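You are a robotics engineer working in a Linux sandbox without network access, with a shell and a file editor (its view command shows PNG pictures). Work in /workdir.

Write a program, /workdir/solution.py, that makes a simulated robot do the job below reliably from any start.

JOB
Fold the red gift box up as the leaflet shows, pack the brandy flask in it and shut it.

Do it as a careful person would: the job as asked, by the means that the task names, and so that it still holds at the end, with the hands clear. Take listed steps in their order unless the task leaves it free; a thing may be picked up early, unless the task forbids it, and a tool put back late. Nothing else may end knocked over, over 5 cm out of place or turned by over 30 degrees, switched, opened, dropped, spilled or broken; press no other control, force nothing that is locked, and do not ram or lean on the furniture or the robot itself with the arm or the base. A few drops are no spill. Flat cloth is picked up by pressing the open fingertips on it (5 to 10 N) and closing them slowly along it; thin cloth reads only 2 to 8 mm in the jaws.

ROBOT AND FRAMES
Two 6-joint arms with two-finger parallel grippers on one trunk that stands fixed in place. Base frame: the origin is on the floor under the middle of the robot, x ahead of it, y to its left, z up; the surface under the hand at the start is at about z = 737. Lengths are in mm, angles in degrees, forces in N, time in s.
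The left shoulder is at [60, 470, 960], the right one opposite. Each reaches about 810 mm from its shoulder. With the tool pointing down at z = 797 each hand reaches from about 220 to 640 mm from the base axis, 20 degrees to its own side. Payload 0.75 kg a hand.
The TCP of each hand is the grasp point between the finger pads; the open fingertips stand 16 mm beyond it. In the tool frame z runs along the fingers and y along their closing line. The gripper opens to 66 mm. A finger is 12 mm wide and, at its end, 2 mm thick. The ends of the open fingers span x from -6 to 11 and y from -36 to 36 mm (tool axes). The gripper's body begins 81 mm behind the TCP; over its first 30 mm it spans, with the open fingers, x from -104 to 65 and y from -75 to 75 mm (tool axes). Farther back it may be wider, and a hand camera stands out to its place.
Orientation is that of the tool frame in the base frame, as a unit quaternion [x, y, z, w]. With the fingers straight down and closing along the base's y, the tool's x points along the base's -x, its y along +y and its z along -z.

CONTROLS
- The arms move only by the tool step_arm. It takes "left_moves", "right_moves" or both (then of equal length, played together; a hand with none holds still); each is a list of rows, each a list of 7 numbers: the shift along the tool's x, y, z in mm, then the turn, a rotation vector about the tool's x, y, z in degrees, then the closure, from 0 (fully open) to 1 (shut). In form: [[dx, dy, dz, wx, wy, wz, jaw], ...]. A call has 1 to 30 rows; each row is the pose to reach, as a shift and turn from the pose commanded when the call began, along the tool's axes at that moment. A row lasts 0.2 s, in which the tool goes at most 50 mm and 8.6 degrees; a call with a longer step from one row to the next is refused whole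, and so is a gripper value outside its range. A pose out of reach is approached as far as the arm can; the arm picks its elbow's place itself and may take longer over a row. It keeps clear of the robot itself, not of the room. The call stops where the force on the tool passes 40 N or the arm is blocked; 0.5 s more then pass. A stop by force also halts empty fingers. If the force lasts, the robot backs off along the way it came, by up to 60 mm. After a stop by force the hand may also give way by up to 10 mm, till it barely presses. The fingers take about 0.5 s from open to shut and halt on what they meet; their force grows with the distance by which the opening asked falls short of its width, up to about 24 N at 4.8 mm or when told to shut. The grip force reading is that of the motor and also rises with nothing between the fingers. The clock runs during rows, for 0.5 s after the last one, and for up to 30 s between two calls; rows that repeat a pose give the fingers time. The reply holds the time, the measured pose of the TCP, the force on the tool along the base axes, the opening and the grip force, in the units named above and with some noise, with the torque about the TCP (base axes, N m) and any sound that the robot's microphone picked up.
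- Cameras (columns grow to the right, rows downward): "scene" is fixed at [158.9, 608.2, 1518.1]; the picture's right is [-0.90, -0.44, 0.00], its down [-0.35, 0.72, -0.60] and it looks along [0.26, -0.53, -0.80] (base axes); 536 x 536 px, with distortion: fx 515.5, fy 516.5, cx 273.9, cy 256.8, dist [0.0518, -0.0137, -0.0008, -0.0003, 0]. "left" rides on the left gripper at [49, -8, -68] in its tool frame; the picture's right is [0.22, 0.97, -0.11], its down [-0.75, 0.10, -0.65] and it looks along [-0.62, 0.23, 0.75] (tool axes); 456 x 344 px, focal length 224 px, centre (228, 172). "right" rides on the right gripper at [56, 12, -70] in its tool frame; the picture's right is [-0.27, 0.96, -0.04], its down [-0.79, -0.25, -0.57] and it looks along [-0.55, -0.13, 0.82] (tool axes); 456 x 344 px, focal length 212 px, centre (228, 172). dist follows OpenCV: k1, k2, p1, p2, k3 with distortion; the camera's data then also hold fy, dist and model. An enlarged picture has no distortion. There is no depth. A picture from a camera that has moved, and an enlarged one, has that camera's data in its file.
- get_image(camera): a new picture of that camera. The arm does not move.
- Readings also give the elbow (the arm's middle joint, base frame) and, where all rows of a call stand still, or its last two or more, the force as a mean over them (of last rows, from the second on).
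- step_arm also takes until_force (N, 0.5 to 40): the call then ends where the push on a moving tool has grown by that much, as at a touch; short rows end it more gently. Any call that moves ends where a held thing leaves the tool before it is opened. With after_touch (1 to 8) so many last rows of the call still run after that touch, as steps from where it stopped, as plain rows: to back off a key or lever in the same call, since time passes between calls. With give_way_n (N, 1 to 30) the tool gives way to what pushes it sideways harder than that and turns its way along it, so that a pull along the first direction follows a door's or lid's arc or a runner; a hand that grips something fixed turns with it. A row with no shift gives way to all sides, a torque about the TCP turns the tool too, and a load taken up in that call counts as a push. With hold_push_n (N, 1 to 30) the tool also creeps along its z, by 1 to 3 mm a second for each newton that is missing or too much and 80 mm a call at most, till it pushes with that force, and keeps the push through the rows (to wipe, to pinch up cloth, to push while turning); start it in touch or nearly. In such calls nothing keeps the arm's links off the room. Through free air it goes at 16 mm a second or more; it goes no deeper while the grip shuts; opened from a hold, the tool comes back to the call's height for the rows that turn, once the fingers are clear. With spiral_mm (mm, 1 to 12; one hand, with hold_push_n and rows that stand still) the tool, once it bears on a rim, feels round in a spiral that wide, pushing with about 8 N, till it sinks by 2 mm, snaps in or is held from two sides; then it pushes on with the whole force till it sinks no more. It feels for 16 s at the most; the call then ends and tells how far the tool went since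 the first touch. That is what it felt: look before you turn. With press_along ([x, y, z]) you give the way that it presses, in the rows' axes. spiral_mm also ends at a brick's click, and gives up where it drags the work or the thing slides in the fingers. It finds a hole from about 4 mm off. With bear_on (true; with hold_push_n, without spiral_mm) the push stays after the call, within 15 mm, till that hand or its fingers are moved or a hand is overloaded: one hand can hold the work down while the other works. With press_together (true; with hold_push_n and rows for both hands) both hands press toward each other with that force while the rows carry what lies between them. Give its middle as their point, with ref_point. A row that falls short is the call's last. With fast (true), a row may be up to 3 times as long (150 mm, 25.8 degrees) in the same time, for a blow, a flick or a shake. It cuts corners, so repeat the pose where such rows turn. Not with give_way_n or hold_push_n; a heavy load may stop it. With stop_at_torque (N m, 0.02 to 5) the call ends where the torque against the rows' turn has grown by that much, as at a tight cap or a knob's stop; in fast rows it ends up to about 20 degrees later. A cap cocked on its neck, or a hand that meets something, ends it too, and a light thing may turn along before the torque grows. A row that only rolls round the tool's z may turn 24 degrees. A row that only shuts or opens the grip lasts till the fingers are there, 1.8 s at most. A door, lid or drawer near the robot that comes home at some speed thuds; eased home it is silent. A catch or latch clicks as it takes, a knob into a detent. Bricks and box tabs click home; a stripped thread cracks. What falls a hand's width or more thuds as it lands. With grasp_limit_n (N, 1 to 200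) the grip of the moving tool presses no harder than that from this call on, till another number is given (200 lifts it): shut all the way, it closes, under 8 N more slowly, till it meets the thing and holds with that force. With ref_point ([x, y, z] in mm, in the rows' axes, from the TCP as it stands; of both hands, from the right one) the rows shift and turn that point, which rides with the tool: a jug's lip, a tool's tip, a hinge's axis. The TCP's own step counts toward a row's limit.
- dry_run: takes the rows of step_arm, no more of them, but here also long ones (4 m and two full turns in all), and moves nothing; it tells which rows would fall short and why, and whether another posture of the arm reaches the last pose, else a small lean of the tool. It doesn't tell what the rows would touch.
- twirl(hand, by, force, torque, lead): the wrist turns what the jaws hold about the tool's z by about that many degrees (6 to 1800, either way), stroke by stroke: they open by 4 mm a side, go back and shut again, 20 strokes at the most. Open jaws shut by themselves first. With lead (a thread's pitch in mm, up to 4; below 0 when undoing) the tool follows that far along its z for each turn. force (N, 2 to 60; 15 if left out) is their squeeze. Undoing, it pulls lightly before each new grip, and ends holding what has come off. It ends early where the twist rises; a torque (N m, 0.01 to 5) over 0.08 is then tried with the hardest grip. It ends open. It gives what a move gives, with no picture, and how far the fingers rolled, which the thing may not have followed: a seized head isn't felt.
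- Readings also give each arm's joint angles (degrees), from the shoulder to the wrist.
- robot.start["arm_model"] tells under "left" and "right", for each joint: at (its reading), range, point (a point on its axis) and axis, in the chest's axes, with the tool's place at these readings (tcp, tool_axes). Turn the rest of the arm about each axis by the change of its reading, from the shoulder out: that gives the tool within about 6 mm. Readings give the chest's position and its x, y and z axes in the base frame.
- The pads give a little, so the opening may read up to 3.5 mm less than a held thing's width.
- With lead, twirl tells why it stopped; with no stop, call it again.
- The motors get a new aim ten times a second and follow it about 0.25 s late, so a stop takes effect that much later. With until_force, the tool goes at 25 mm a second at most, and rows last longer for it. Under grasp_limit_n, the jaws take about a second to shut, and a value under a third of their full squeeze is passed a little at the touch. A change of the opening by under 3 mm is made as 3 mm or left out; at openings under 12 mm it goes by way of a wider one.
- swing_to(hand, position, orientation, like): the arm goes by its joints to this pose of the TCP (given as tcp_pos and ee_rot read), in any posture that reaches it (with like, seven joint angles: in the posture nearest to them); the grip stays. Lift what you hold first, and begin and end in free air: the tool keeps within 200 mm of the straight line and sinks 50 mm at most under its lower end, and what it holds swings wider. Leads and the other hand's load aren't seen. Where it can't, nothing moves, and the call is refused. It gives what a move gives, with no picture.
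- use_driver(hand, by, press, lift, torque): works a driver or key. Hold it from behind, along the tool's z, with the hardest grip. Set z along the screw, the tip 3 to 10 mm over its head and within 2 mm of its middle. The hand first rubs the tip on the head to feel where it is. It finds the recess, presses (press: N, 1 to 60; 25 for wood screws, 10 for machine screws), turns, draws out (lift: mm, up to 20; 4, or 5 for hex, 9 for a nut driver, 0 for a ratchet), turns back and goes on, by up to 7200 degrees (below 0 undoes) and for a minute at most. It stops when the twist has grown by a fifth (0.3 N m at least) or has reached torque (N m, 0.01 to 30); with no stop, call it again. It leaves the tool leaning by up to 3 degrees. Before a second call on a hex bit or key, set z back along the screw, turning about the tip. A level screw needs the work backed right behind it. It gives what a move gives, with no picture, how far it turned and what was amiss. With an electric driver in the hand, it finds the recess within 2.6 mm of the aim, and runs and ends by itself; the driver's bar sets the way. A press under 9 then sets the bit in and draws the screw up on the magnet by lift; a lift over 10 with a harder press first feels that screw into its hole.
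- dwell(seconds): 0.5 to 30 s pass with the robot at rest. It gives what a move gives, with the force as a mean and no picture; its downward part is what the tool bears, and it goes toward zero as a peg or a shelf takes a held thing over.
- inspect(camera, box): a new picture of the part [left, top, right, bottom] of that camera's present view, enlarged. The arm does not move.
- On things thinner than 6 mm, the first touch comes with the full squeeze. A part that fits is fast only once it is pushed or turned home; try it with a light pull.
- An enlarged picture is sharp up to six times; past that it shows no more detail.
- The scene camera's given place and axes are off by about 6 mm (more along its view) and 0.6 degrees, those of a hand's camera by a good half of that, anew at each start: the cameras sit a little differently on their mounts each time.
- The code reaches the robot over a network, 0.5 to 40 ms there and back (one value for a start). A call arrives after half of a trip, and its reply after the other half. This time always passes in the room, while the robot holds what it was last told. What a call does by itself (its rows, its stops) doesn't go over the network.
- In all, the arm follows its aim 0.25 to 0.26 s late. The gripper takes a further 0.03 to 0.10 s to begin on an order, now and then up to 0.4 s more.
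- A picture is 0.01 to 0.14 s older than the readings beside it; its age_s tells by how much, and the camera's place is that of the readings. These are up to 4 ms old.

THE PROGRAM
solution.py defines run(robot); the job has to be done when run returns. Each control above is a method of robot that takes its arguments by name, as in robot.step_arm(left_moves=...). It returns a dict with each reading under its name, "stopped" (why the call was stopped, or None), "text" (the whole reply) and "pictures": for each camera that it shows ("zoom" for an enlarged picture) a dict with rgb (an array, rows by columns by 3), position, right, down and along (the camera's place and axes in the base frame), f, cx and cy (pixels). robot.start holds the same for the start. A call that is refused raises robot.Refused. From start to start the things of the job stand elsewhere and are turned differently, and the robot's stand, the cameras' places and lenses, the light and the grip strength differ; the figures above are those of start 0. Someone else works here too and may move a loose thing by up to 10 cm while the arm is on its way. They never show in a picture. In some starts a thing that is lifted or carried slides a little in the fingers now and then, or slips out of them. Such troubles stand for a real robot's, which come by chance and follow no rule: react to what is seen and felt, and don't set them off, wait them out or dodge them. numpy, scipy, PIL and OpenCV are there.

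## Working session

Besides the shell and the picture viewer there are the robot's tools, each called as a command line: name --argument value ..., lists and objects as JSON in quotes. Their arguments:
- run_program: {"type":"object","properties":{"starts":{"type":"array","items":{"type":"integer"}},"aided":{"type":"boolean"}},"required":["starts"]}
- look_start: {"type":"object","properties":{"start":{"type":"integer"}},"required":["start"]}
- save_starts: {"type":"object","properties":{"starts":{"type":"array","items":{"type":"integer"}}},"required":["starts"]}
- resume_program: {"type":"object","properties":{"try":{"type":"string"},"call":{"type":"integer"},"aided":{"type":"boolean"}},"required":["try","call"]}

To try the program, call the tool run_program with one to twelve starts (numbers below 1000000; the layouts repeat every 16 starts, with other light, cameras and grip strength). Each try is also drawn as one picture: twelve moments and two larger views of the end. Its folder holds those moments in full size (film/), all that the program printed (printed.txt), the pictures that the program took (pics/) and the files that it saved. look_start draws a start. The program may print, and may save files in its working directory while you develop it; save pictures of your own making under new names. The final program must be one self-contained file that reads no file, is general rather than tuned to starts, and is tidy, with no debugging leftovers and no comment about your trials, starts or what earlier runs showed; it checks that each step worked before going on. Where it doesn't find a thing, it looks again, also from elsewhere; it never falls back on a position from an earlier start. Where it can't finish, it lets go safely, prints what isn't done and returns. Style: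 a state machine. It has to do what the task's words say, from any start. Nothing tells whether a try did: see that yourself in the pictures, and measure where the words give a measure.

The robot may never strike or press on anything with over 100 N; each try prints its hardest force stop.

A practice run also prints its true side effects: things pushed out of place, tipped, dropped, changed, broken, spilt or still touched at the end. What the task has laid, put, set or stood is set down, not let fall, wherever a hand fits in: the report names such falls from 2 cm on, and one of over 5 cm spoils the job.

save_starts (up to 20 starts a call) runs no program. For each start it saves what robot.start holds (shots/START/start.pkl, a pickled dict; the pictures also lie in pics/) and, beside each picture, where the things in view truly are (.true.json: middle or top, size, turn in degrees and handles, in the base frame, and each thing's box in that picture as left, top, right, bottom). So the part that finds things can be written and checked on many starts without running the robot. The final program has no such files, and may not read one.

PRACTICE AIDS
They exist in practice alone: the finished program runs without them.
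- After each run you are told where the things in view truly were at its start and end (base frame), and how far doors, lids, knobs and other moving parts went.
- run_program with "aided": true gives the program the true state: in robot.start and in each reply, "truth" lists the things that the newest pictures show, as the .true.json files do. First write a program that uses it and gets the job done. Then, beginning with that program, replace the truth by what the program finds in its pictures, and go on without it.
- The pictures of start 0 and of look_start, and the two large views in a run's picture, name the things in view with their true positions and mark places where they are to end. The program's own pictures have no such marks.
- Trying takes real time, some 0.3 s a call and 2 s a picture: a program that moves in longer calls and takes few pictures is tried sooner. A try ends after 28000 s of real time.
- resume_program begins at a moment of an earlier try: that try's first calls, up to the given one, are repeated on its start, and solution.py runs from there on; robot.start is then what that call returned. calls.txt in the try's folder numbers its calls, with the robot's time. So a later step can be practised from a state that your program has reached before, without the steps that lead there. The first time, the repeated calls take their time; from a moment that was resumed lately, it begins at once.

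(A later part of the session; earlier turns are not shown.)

View /workdir/dbg/m.png

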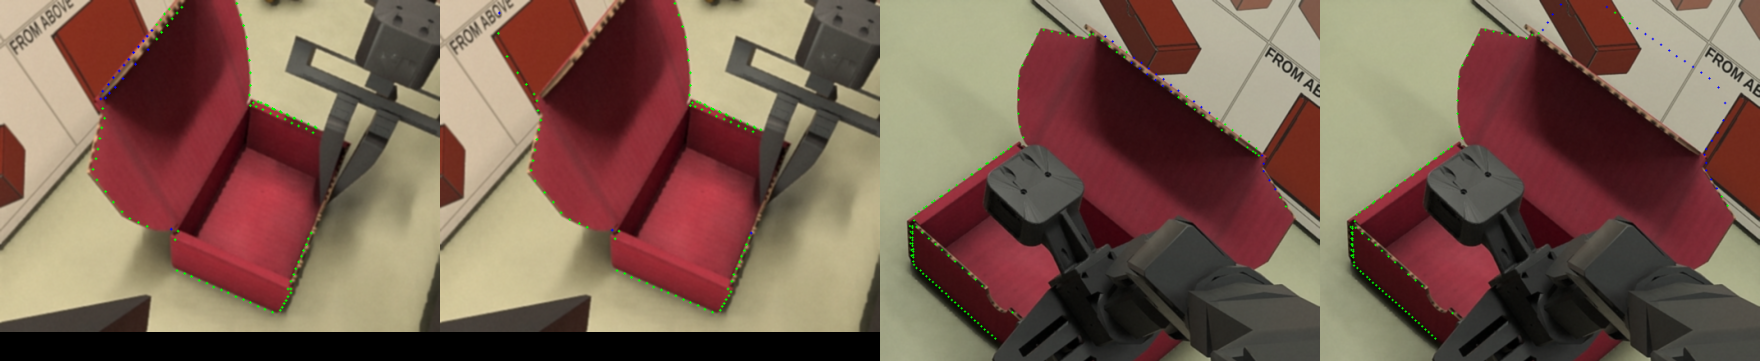

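```bash
cd /workdir && sed -n '/^def visible_rim/,/^def calibrate/p' src/d_vision.py; grep -n "^def \|^class " src/d_vision.py
```

```text
def visible_rim(view, box, rim):
    """The rim points at which the red must end in this view: at the box's outline, or at the pale cut edge of the card.

    Also gives the way from the card's middle to that end, the direction beyond it and the room there.
    """
    rays = (view.position - rim.points) / norm(view.position - rim.points)[:, None]
    facing, edge_on = np.sum(rays * rim.normals, 1), np.sum(rays * rim.outward, 1)
    face = np.where(facing > -.12, 1, -1)[:, None]
    beyond = face * (rim.outward * facing[:, None] - rim.normals * edge_on[:, None]) / np.hypot(facing, edge_on)[:, None]
    lifts = np.where(rim.cut[:, None], face * rim.normals, beyond) * CARD / 2
    outline, bare = (np.isinf(box.hits(view.position, rim.points + step * beyond, rim.panels)) for step in (5, -5))
    room = np.where(outline, 5, rim.cut * edge_on * CARD / 2)
    points = rim.points + lifts * np.where(outline, 1, -1)[:, None]
    shown = (room > .6) & ((points - view.position) @ view.axes[:, 2] > 40) & ((np.abs(facing) > .12) | rim.cut & ~bare)
    shown &= (view.evidence(view.project(points[:, None] + 4 * beyond[:, None] * [[-1], [1]])) != 0).all(1)
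    shown &= box.hits(view.position, points, rim.panels) > norm(points - view.position) - 2
    return np.flatnonzero(shown), lifts[shown], beyond[shown], room[shown]


def match_box(view, box, reach):
    """For each visible point of the box's rim, the edge in the picture within `reach` mm of it."""
    rim = box.rim()
    numbers, lifts, beyond, room = visible_rim(view, box, rim)
    if len(numbers) < 2:
        return None
    points = rim.points[numbers] + lifts
    pixels, scales = view.project(points), (points - view.position) @ view.axes[:, 2] / view.focal
    along = view.project(points + np.cross(rim.normals, rim.outward)[numbers]) - pixels
    normals = along[:, ::-1] * [1, -1] / norm(along)[:, None]
    normals *= np.sign(np.sum((view.project(points + beyond) - pixels) * normals, 1))[:, None]
    strides = normals * np.maximum(reach / scales / 20, .25)[:, None]
    line = pixels[:, None] + strides[:, None] * np.arange(-24, 25)[:, None]
    inside, outside = ((normals * length[:, None])[:, None] for length in (1 + 2 / scales, room * (.4 + 1 / scales)))
    tint = sample(view.tint, line)
    drops = tint[:, :-4] - tint[:, 4:]
    inner, outer = sample(view.excess, line - inside), sample(view.excess, line + outside)
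    fitting = (inner > 0) & (outer != 0) & (outer + RED < (inner + RED) * np.where(room < 5, .8, .6)[:, None])
    scores = drops[:, 2:-2] * fitting[:, 4:-4] / (1 + (np.arange(-20, 21) / 25) ** 2)
    best, rows = scores.argmax(1), np.arange(len(line))
    before, peak, after = (drops[rows, best + i] for i in (0, 2, 4))
    steps = best - 20 + np.clip((after - before) / np.maximum(2 * peak - before - after, 1e-6), -2, 2)
    found = scores.max(1) > 4
    parts = (numbers, lifts, pixels + strides * steps[:, None], normals * scales[:, None], 1 / (1 + scales ** 2 / 2))
    return Match(*(part[found] for part in parts), len(numbers))


def fit(views, build, values, spreads, reaches):
    """Adjust the values until the thing built from them lies on the edges in the pictures.

    Returns the values, how uncertain each still is, and the misses in each view that shows the thing.
    """
    moved = np.zeros(len(values))
    for reach in reaches:
        thing = build(values + moved * spreads)
        matches = {view: found for view in views if (found := match_box(view, thing, reach))}

        def misses(change):
            points = build(values + (moved + change) * spreads).rim().points
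            return [np.sum((view.project(points[m.numbers] + m.lifts) - m.pixels) * m.normals, 1)
                    for view, m in matches.items()]

        miss = np.concatenate([[], *misses(0)])
        slopes = np.column_stack([np.concatenate([[], *misses(change)]) - miss for change in np.eye(len(values)) / 100]) * 100
        change = np.zeros(len(values))
        for _ in range(8):
            weights = np.concatenate([[], *(m.weights for m in matches.values())])
            weights /= (4 + reach ** 2 / 8) * (1 + ((miss + slopes @ change) / (reach / 4)) ** 2) ** 2
            firmness = (slopes.T * weights) @ slopes + np.eye(len(values))
            change = -np.linalg.solve(firmness, slopes.T @ (weights * miss) + moved)
        moved += change
    return values + moved * spreads, spreads * np.sqrt(np.diag(np.linalg.inv(firmness))), dict(zip(matches, misses(0)))


def calibrate(views, eyes, blank):
14:def sample(picture, pixels):
19:def table_points(z):
23:def picture_pose(picture):
27:class Eye:
61:class View:
103:def visible_rim(view, box, rim):
122:def match_box(view, box, reach):
149:def fit(views, build, values, spreads, reaches):
176:def calibrate(views, eyes, blank):
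196:def agreement(views, box):
203:def refine_box(views, box, spreads, reaches):
212:def frame_score(view, box):
223:def measure_box(views, box, free, unsure):
240:def search_box(views, box):
252:def best_overlay(seen, cell, radius, pattern, yaws):
265:def contrast(inside, around):
271:def find_blank(views, z=TABLE_Z, size=USUAL_SIZE):
283:def flask_pattern(x, y):
291:def find_flask(views, z, near=None):
313:def find_leaflet(views, z):
330:def find_table(views, blank, leaflet):
```

```bash
cd /workdir && cat > e.py <<'E'
import cv2,numpy as np
T=[]
for n in ('312','313','325','326','411','412','495','496'):
    im=cv2.imread(f'runs/080_start207/pics/{n}_zoom.png'); s=440/max(im.shape[:2]); im=cv2.resize(im,None,fx=s,fy=s); o=np.zeros((440,440,3),np.uint8); o[:im.shape[0],:im.shape[1]]=im[:440,:440]; T.append(o[:380])
cv2.imwrite('dbg/m.png',np.vstack([np.hstack(T[:4]),np.hstack(T[4:])]))
E
python e.py
```

```text
(no output)
```

View /workdir/dbg/m.png

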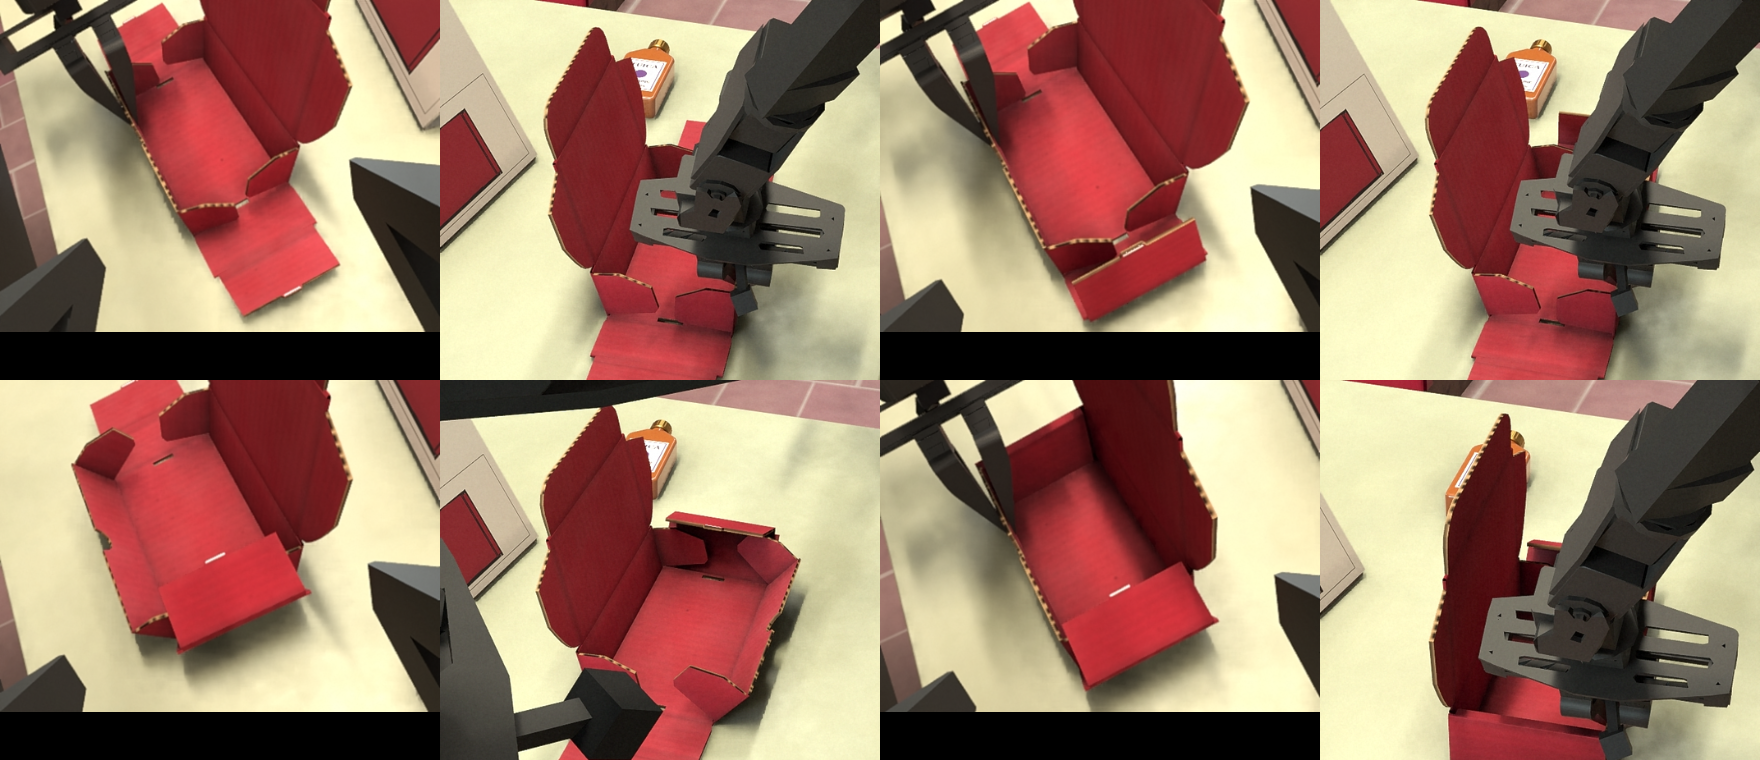

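```bash
cd /workdir; sed -n 196,250p src/d_vision.py; sed -n 104,200p runs/080_start207/calls.txt | awk '{printf "%s:%s:%s ", $1,$2,substr($4,1,2)}'
```

```text
def agreement(views, box):
    """In how many places the rim is seen where it should be, and how many of its points are not."""
    matches = [match for view in views if (match := match_box(view, box, 4))]
    return np.array([sum(len(np.unique(match.pixels // 12, axis=0)) for match in matches),
                     sum(match.sought - len(match.numbers) for match in matches)])


def refine_box(views, box, spreads, reaches):
    """Fit the box's place, and the creases that have a spread, to the pictures."""
    def build(values):
        return box.moved(*values[:3]).folded(zip(spreads, values[3:]))

    values = np.r_[box.origin[:2], box.yaw, [box.angles[crease] for crease in spreads]]
    return build(fit(views, build, values, np.r_[8, 8, 4, list(spreads.values())], reaches)[0])


def frame_score(view, box):
    """The share of the pale frame printed on the lid that shows where it should be."""
    l, w, h = box.halves
    axes, origin = (part[1 + CREASES.index('lid')] for part in box.places())
    square = np.array([(side, along)[::order] for side in (-1, 1) for order in (-1, 1) for along in np.linspace(-.9, .9, 14)])
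    shifts = np.reshape(np.mgrid[-2:3, -2:3].T, (-1, 1, 2)) + [2 * w + h - 1.9, 0]
    within, line, without = (sample(view.excess, view.project(
        origin - CARD / 2 * axes[:, 2] + (shifts + square * [w - 8.9 + grown, l - 19.6 + grown]) @ axes[:, :2].T)) for grown in (-3.5, 0, 3.5))
    return np.clip((np.minimum(within, without) - line) / .25, 0, 1).mean(1).max()


def measure_box(views, box, free, unsure):
    """The box that fits the pictures best: free creases may have crept, unsure ones may stand at any angle."""
    spreads = {crease: 15 if crease in unsure else 6 for crease in (*free, *unsure)}
    box = refine_box(views, box, spreads, (20, 12, 7))
    for crease in unsure:
        start = box.angles[crease]
        angle = max(start + np.arange(-6 * ((start + 45) // 6), (94 if crease == 'lid' else 120) - start, 6), key=lambda angle:
                    agreement(views, box.folded({crease: angle})) @ [1, -1] - abs(angle - start) / 12)
        box = box.folded({crease: angle})
    if box.angles['back'] > 85 and 'lid' in spreads:
        scores = {angle: max(frame_score(view, box.folded({'lid': angle})) for view in views) for angle in range(30, 97)}
        if max(scores.values()) > .4:
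            box = box.folded({'lid': max(scores, key=scores.get)})
            spreads['lid'] = .1
    return refine_box(views, box, spreads, (8, 5, 4))


def search_box(views, box):
    """The place near the last known one where all of the box falls on red in every picture."""
    rim = box.rim()
    points = (rim.points - 6 * rim.outward)[::3] - box.origin
    origins = box.origin + np.mgrid[-140:141:7, -140:141:7, 0:1].reshape(3, -1).T
    yaws = np.arange(-60, 61, 5)
    scores = np.array([sum(view.evidence(view.project(origins[:, None] + points @ rz(yaw).T)).mean(1) for view in views)
                       for yaw in yaws])
    turned, shifted = np.unravel_index(scores.argmax(), scores.shape)
    return box.moved(*origins[shifted, :2], box.yaw + yaws[turned])

104:206.0:st 105:207.0:dw 106:207.0:in 107:207.1:in 108:212.1:st 109:214.7:st 110:215.4:st 111:216.2:st 112:217.9:st 113:219.7:st 114:222.8:st 115:224.2:st 116:225.5:st 117:227.3:st 118:229.3:st 119:233.7:st 120:235.4:st 121:236.6:st 122:237.3:st 123:238.1:st 124:238.8:st 125:240.5:st 126:242.3:st 127:245.4:st 128:246.9:st 129:248.2:st 130:249.0:st 131:249.7:st 132:251.5:st 133:253.2:st 134:259.2:st 135:260.9:st 136:262.1:st 137:262.8:st 138:263.7:st 139:264.4:st 140:266.2:st 141:267.9:st 142:271.1:st 143:274.2:st 144:275.8:st 145:276.7:st 146:278.9:st 147:281.1:st 148:285.1:st 149:288.9:st 150:293.5:st 151:296.8:st 152:297.9:dw 153:297.9:in 154:297.9:in 155:300.8:st 156:302.8:st 157:305.9:st 158:310.9:st 159:311.9:dw 160:311.9:in 161:312.0:in 162:316.0:st 163:318.6:st 164:320.3:st 165:322.1:st 166:325.2:st 167:328.5:st 168:330.0:st 169:330.9:st 170:333.1:st 171:335.3:st 172:339.0:st 173:341.6:st 174:342.3:st 175:343.1:st 176:344.8:st 177:346.6:st 178:349.7:st 179:352.9:st 180:354.4:st 181:355.3:st 182:357.9:st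 183:361.9:st 184:368.4:dw 185:375.2:st 186:379.0:st 187:387.6:dw 188:394.1:st 189:397.9:st 190:402.3:st 191:405.8:st 192:411.2:st 193:412.2:dw 194:412.2:in 195:412.3:in 196:414.6:st 197:415.6:dw 198:415.6:in 199:415.7:in 200:422.6:st 
```

```bash
cd /workdir && grep -h "kink_side" runs/07[6-9]_*/full.txt runs/081_*/full.txt | grep "kink_side+1[0-9]\|kink_side+9" | awk '{s=$2; for(i=3;i<=NF;i++) if($i ~ /^[lr][oti]=/) s=s" "$i; printf "%s | ", s; if($2=="kink_side+16") print ""}' | sed 's/kink_side//g' | cut -c1-150 | head -70
```

```text
+9 | +10 ro=59 | +12 ri=15 ro=72 rt=78 | +12 ro=-0 rt=132 | +15 | +16 ri=6 ro=20 rt=78 | 
+9 | +10 lo=63 | +12 li=18 lo=72 lt=80 | +12 lo=-0 lt=134 | +15 | +16 li=7 lo=19 lt=79 | 
+9 | +10 ro=68 | +12 ri=14 ro=72 rt=81 | +12 ro=10 rt=116 | +15 | +16 ri=5 ro=25 rt=68 | 
+9 | +10 lo=65 | +12 li=10 lo=73 lt=84 | +12 lo=-0 lt=135 | +15 | +16 li=1 lt=81 | 
+9 | +10 ro=58 | +12 ri=18 ro=83 rt=69 | +12 ro=-0 rt=126 | +15 | +16 ri=7 ro=17 rt=75 | 
+9 | +10 ro=65 | +12 ri=15 ro=86 rt=68 | +12 ro=10 rt=114 | +15 | +16 ri=4 rt=68 | 
+9 | +10 lo=60 | +12 li=17 lo=84 lt=70 | +12 lo=-0 lt=131 | +15 lt=134 | +16 li=7 lt=78 | 
+9 | +10 ro=64 | +12 ri=14 ro=88 rt=67 | +12 ro=-0 rt=132 | +15 rt=136 | +16 ri=5 ro=20 rt=79 | 
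+9 | +10 ro=62 | +12 ri=22 ro=71 rt=76 | +12 ro=-0 rt=128 | +15 rt=132 | +16 ri=9 ro=18 rt=77 | 
+9 | +10 lo=64 | +12 li=17 lo=73 lt=80 | +12 lo=-0 lt=132 | +15 | +16 li=7 lo=18 lt=79 | 
+9 | +10 ro=46 | +12 ri=22 ro=86 rt=64 | +12 ro=-0 rt=120 | +15 | +16 ri=9 ro=17 rt=70 | 
+9 | +10 lo=59 | +12 li=16 lo=89 lt=65 | +12 lo=-0 lt=124 | +15 | +16 li=7 lt=73 | 
+9 | +10 ro=59 | +12 ri=17 ro=88 rt=63 | +12 ro=-0 rt=125 | +15 | +16 ri=7 ro=19 rt=74 | 
+9 | +10 ro=61 | +12 ri=19 ro=73 rt=75 | +12 ro=-0 rt=129 | +15 | +16 ri=8 ro=18 rt=77 | 
+9 | +10 lo=60 | +12 li=15 lo=74 lt=78 | +12 lo=-0 lt=133 | +15 | +16 li=6 lo=18 lt=78 | 
+9 | +10 ro=62 | +12 ri=20 ro=73 rt=75 | +12 ro=-0 rt=129 | +15 rt=131 | +16 ri=8 ro=17 rt=77 | 
+9 | +10 lo=64 | +12 li=18 lo=73 lt=74 | +12 lo=-0 lt=128 | +15 | +16 li=7 lo=17 lt=75 | 
+9 | +10 ro=62 | +12 ri=17 ro=71 rt=80 | +12 ro=-0 rt=130 | +15 rt=133 | +16 ri=7 ro=17 rt=78 | 
+9 | +10 lo=68 | +12 li=22 lo=71 lt=72 | +12 lo=13 lt=109 | +15 | +16 li=9 lt=64 | 
+9 | +10 ro=61 | +12 ri=19 ro=83 rt=67 | +12 ro=-0 rt=128 | +15 rt=133 | +16 ri=8 ro=16 rt=78 | 
+9 | +10 lo=61 | +12 li=17 lo=84 lt=67 | +12 lo=-0 lt=129 | +15 | +16 li=7 lo=19 lt=77 | 
+9 | +10 ro=59 | +12 ri=17 ro=85 rt=68 | +12 ro=-0 rt=123 | +15 | +16 ri=7 ro=19 rt=72 | 
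+9 | +10 lo=66 | +12 li=17 lo=83 lt=70 | +12 lo=-0 lt=131 | +15 | +16 li=7 lo=20 lt=78 | 
+9 | +10 ro=58 | +12 ri=24 ro=75 rt=70 | +12 ri=70 ro=46 rt=46 | +15 | +16 ri=39 ro=38 rt=42 | 
+9 | +10 lo=61 | +12 li=20 lo=73 lt=75 | +12 lo=-0 lt=129 | +15 | +16 li=8 lo=18 lt=76 | 
+9 | +10 ro=60 | +12 ri=18 ro=88 rt=65 | +12 ro=-0 rt=130 | +15 | +16 ri=7 ro=17 rt=77 | 
+9 | +10 lo=61 rt=83 | +12 li=18 lo=90 lt=64 | +12 lo=-0 lt=128 | +15 | +16 li=8 lt=75 | 
+9 | +10 ro=56 | +12 ri=17 ro=90 rt=62 | +12 ro=-0 rt=127 | +15 | +16 ri=7 rt=75 | 
+9 | +10 lo=63 | +12 li=20 lo=88 lt=62 | +12 lo=-0 lt=121 | +15 | +16 li=9 lt=71 | 
+9 | +10 ro=45 | +12 ri=-2 ro=92 rt=-5 | +12 | +12 | +12 ri=3 ro=50 rt=-0 | +15 | +16 ri=5 rt=2 | 
+9 | +10 ri=19 ro=91 rt=17 | +12 ro=74 rt=75 | +12 ro=36 rt=96 | +15 | +16 ri=8 ro=40 rt=58 | 
+9 | +10 lo=63 | +12 li=18 lo=74 lt=76 | +12 lo=-0 lt=130 | +15 | +16 li=7 lo=19 lt=76 | 
+9 | +10 ro=62 | +12 ri=20 ro=71 rt=76 | +12 ro=-0 rt=126 | +15 | +16 ri=8 ro=18 rt=75 | 
+9 | +10 lo=64 | +12 li=16 lo=71 lt=80 | +12 lo=-0 lt=133 | +15 lt=137 | +16 li=6 lo=19 lt=80 | 
+9 | +10 ro=65 | +12 ri=18 ro=86 rt=65 | +12 ro=-0 rt=130 | +15 rt=133 | +16 ri=7 ro=18 rt=78 | 
+9 | +10 lo=64 | +12 li=17 lo=84 lt=68 | +12 lo=-0 lt=132 | +15 lt=135 | +16 li=7 lt=79 | 
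+9 | +10 ro=58 | +12 ri=22 ro=86 rt=59 | +12 ro=-0 rt=120 | +15 | +16 ri=10 rt=70 | 
+9 | +10 lo=66 | +12 li=15 lo=84 lt=70 | +12 lo=-0 lt=133 | +15 | +16 li=6 lt=79 | 
+9 | +10 ro=60 | +12 ri=21 ro=84 rt=65 | +12 ro=-0 rt=125 | +15 | +16 ri=9 ro=19 rt=73 | 
+9 | +10 lo=63 | +12 li=14 lo=83 lt=74 | +12 lo=-0 lt=134 | +15 lt=138 | +16 li=6 lt=81 | 
+9 | +10 ro=33 | +12 ri=17 ro=88 rt=67 | +12 ro=-0 rt=124 | +15 | +16 ri=7 ro=17 rt=73 | 
+9 | +10 lo=58 | +12 li=19 lo=88 lt=65 | +12 lo=-0 lt=127 | +15 | +16 li=9 lt=75 | 
+9 | +10 ro=61 | +12 ri=22 ro=68 rt=75 | +12 ri=26 ro=37 rt=90 | +15 | +16 ri=13 ro=40 rt=52 | 
+9 | +10 lo=62 | +12 li=19 lo=66 lt=82 | +12 lo=8 lt=115 | +15 | +16 li=8 lt=67 | 
+9 | +10 ro=57 | +12 ri=20 ro=74 rt=72 | +12 ro=-0 rt=136 | +15 | +16 ri=10 ro=17 rt=81 | 
+9 | +10 lo=63 | +12 li=18 lo=74 lt=69 | +12 lo=-0 lt=133 | +15 lt=136 | +16 li=8 lo=16 lt=79 | 
+9 | +10 ro=64 | +12 ri=18 ro=90 rt=61 | +12 ro=-0 rt=132 | +15 | +16 ri=8 ro=18 rt=78 | 
+9 | +10 lo=61 | +12 li=18 lo=90 lt=64 | +12 li=20 lo=-0 lt=128 | +15 | +16 li=8 lt=76 | 
+9 | +10 ro=61 rt=5 | +12 ri=20 ro=89 rt=60 | +12 ro=-0 rt=128 | +15 | +16 ri=9 rt=76 | 
+9 | +10 lo=62 | +12 li=11 lo=88 lt=68 | +12 lo=-0 lt=130 | +15 | +16 li=2 lt=77 | 
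+9 | +10 ro=62 | +12 ri=16 ro=74 rt=72 | +12 ro=-0 rt=131 | +15 | +16 ri=6 ro=18 rt=78 | 
+9 | +10 lo=61 | +12 li=17 lo=74 lt=72 | +12 lo=-0 lt=135 | +15 | +16 li=8 lo=17 lt=80 | 
+9 | +10 ro=64 | +12 ri=17 ro=74 rt=72 | +12 ro=-0 rt=136 | +15 rt=140 | +16 ri=6 ro=18 rt=82 | 
+9 | +10 lo=62 | +12 li=18 lo=76 lt=66 | +12 lo=-0 lt=131 | +15 lt=135 | +16 li=8 lt=79 | 
+9 | +10 ro=61 | +12 ri=18 ro=74 rt=69 | +12 ro=-0 rt=131 | +15 rt=136 | +16 ri=8 ro=17 rt=79 | 
+9 | +10 lo=63 | +12 li=14 lo=75 lt=72 | +12 lo=-0 lt=136 | +15 lt=140 | +16 li=5 lo=17 lt=82 | 
+9 | +10 ro=67 | +12 ri=15 ro=79 rt=69 | +12 ro=-0 rt=134 | +15 rt=138 | +16 ri=6 ro=17 rt=81 | 
+9 | +10 lo=66 lt=9 | +12 li=20 lo=80 lt=65 | +12 lo=-0 lt=129 | +15 lt=134 | +16 li=9 lt=78 | 
+9 | +10 ro=60 | +12 ri=18 ro=86 rt=62 | +12 ro=-0 rt=126 | +15 | +16 ri=8 ro=17 rt=75 | 
+9 | +10 lo=63 | +12 li=14 lo=84 lt=67 | +12 lo=-0 lt=127 | +15 | +16 li=5 lt=74 | 
+9 | +10 ro=60 rt=10 | +12 ri=17 ro=75 rt=68 | +12 ro=-0 rt=132 | +15 | +16 ri=7 ro=18 rt=78 | 
+9 | +10 lo=63 | +12 li=18 lo=74 lt=70 | +12 lo=-0 lt=131 | +15 lt=135 | +16 li=8 lt=79 | 
+9 | +10 ro=68 | +12 ri=20 ro=74 rt=68 | +12 ro=-0 rt=130 | +15 rt=136 | +16 ri=9 ro=16 rt=80 | 
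+9 | +10 lo=64 | +12 li=13 lo=73 lt=76 | +12 lo=-0 lt=134 | +15 | +16 li=4 lo=17 lt=80 | 
+9 | +10 ro=60 | +12 ri=18 ro=84 rt=67 | +12 ro=-0 rt=129 | +15 | +16 ri=7 ro=17 rt=76 | 
+9 | +10 lo=64 | +12 li=16 lo=85 lt=65 | +12 lo=-0 lt=126 | +15 | +16 li=7 lt=75 | 
+9 | +10 ro=60 | +12 ri=21 ro=76 rt=65 | +12 ro=-0 rt=128 | +15 rt=132 | +16 ri=9 ro=17 rt=77 | 
+9 | +10 lo=62 | +12 li=17 lo=74 lt=69 | +12 lo=-0 lt=132 | +15 | +16 li=7 lo=16 lt=78 | 
+9 | +10 ro=60 | +12 ri=24 ro=74 rt=63 | +12 ro=-0 rt=126 | +15 | +16 ri=10 ro=12 rt=74 | 
+9 | +10 lo=63 | +12 li=18 lo=77 lt=66 | +12 lo=-0 lt=133 | +15 | +16 li=8 lt=79 | 
```

```bash
cd /workdir && for p in "ri=70 ro=46 rt=46" "ri=26 ro=37 rt=90" "lo=13 lt=109" "ro=10 rt=114" "ro=36 rt=96"; do f=$(grep -l "$p" runs/0[78]*/full.txt | head -1); n=$(grep -n "$p" $f | head -1 | cut -d: -f1); echo "== $f"; grep -m1 "^box" ${f%full.txt}log.txt | cut -c1-60; sed -n "$((n-3)),$((n+2))p" $f | cut -c1-110; done; echo normal; grep kink_side runs/081_start207/full.txt | cut -c1-110 | head -7; grep -m1 "^box" runs/081_start207/log.txt | cut -c1-60
```

```text
== runs/077_start161/full.txt
box [383. -27. 738.] -14 [189.  98.  45.] flask (array([ 415
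275 kink_side+9 [-0 -1 0] t0 l -50,38,18 g2 F12 r -18,182,42 g66 F6
276 kink_side+10 ro=58 [1 0 0] t0 l -49,39,18 g2 F13 r -15,94,57 g66 F9
277 kink_side+12 rbe=82 ri=24 ro=75 rt=70 [-0 0 0] t0 l -49,39,18 g2 F13 r -17,35,77 g40 F9
278 kink_side+12 back=69 rbe=69 ri=70 ro=46 rt=46 [1 0 0] t0 l -49,39,18 g2 F14 r -17,63,74 g37 F31
279 kink_side+15 rbe=73 [1 0 0] t0 l -49,39,18 g2 F13 r -18,62,74 g37 F26
280 kink_side+16 rbe=68 ri=39 ro=38 rt=42 [1 0 0] t0 l -49,39,18 g2 F14 r -15,165,117 g66 F9
== runs/077_start175/full.txt
box [319. 117. 739.] 4 [191.  98.  45.] flask (array([ 432.,
301 kink_side+9 [ 1 -1 0] t0 l -49,39,10 g2 F15 r -15,182,43 g66 F8
302 kink_side+10 ro=61 [ 1 -1 0] t0 l -49,39,10 g2 F14 r -15,94,57 g66 F11
303 kink_side+12 rbe=78 ri=22 ro=68 rt=75 [2 0 0] t0 l -49,39,10 g2 F12 r -17,41,75 g39 F10
304 kink_side+12 back=72 ri=26 ro=37 rt=90 [2 0 0] t0 l -48,39,10 g2 F12 r -17,66,70 g36 F29
305 kink_side+15 rbe=86 [2 0 0] t0 l -48,39,10 g2 F13 r -17,65,69 g36 F26
306 kink_side+16 back=76 rbe=69 ri=13 ro=40 rt=52 [2 0 0] t0 l -49,39,10 g2 F12 r -14,166,115 g66 F9
== runs/076_start7/full.txt
box [258.   5. 743.] -40 [185.  94.  48.] flask (array([ 242
362 kink_side+9 [-0 0 -1] t0 l -17,187,41 g66 F7 r -47,35,21 g2 F14
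363 kink_side+10 lo=68 [-0 0 -0] t0 l -16,90,57 g66 F12 r -47,35,21 g2 F15
364 kink_side+12 lfe=90 li=22 lo=71 lt=72 [-0 0 -0] t0 l -17,32,79 g40 F9 r -47,35,21 g2 F14
365 kink_side+12 lfe=97 lo=13 lt=109 [-0 0 -0] t0 l -16,74,62 g38 F26 r -47,35,21 g2 F13
366 kink_side+15 [-0 0 -0] t0 l -16,73,62 g38 F25 r -47,35,21 g2 F13
367 kink_side+16 lfe=90 li=9 lt=64 [-0 0 -0] t0 l -15,138,124 g66 F9 r -47,35,21 g2 F14
== runs/076_start13/full.txt
box [328. 137. 741.] -15 [184. 100.  52.] flask (array([ 278
260 kink_side+9 [ 3 -1 0] t0 l -49,36,23 g2 F16 r -17,193,41 g66 F7
261 kink_side+10 ro=65 [ 3 -2 0] t0 l -49,36,23 g2 F17 r -15,90,57 g66 F11
262 kink_side+12 ri=15 ro=86 rt=68 [ 3 -2 0] t0 l -49,36,23 g2 F18 r -17,17,83 g39 F10
263 kink_side+12 front=93 rfe=88 ro=10 rt=114 [ 4 -1 0] t0 l -47,37,23 g2 F13 r -13,78,66 g38 F36
264 kink_side+15 [ 4 -1 0] t0 l -47,37,23 g2 F13 r -13,77,66 g38 F34
265 kink_side+16 front=90 rfe=73 ri=4 rt=68 [ 1 -6 -1] t0 l -50,33,22 g2 F9 r -15,141,131 g66 F9
== runs/077_start164/full.txt
box [289.  99. 742.] -8 [195. 111.  48.] flask (array([ 390.
  TEXT 332 ['stops so far: 1, the hardest at 40 N']
332 kink_side+12 rbe=83 rfe=93 ro=74 rt=75 [1 0 1] t0 l -55,34,21 g2 F16 r -17,37,78 g40 F9
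  TEXT 333 ['stops so far: 1, the hardest at 40 N']
333 kink_side+12 back=76 ro=36 rt=96 [1 0 1] t0 l -54,34,20 g2 F17 r -17,69,73 g37 F30
  TEXT 334 ['stops so far: 1, the hardest at 40 N']
334 kink_side+15 rbe=88 [1 0 1] t0 l -54,34,20 g2 F16 r -17,68,72 g37 F26
normal
283 kink_side+9 [ 2 -1 1] t0 l -49,40,10 g2 F14 r -18,183,41 g66 F8
284 kink_side+10 ro=64 [ 1 -1 -0] t0 l -49,40,9 g2 F14 r -17,93,57 g66 F12
285 kink_side+12 ri=19 ro=74 rt=68 [ 1 -1 -0] t0 l -49,41,8 g2 F12 r -18,37,79 g40 F10
286 kink_side+12 ro=-0 rt=130 [ 1 -1 -0] t0 l -49,41,8 g2 F12 r -18,80,45 g39 F9
287 kink_side+15 rt=134 [ 1 -1 -0] t0 l -49,41,8 g2 F12 r -18,81,44 g39 F8
288 kink_side+16 ri=8 ro=20 rt=78 [ 1 -1 -0] t0 l -49,41,8 g2 F12 r -15,167,116 g66 F10
347 kink_side+9 [ 1 -2 1] t0 l -17,184,41 g66 F8 r -49,41,18 g2 F11
box [319. 117. 739.] 4 [191.  98.  45.] flask (array([ 430.,
```

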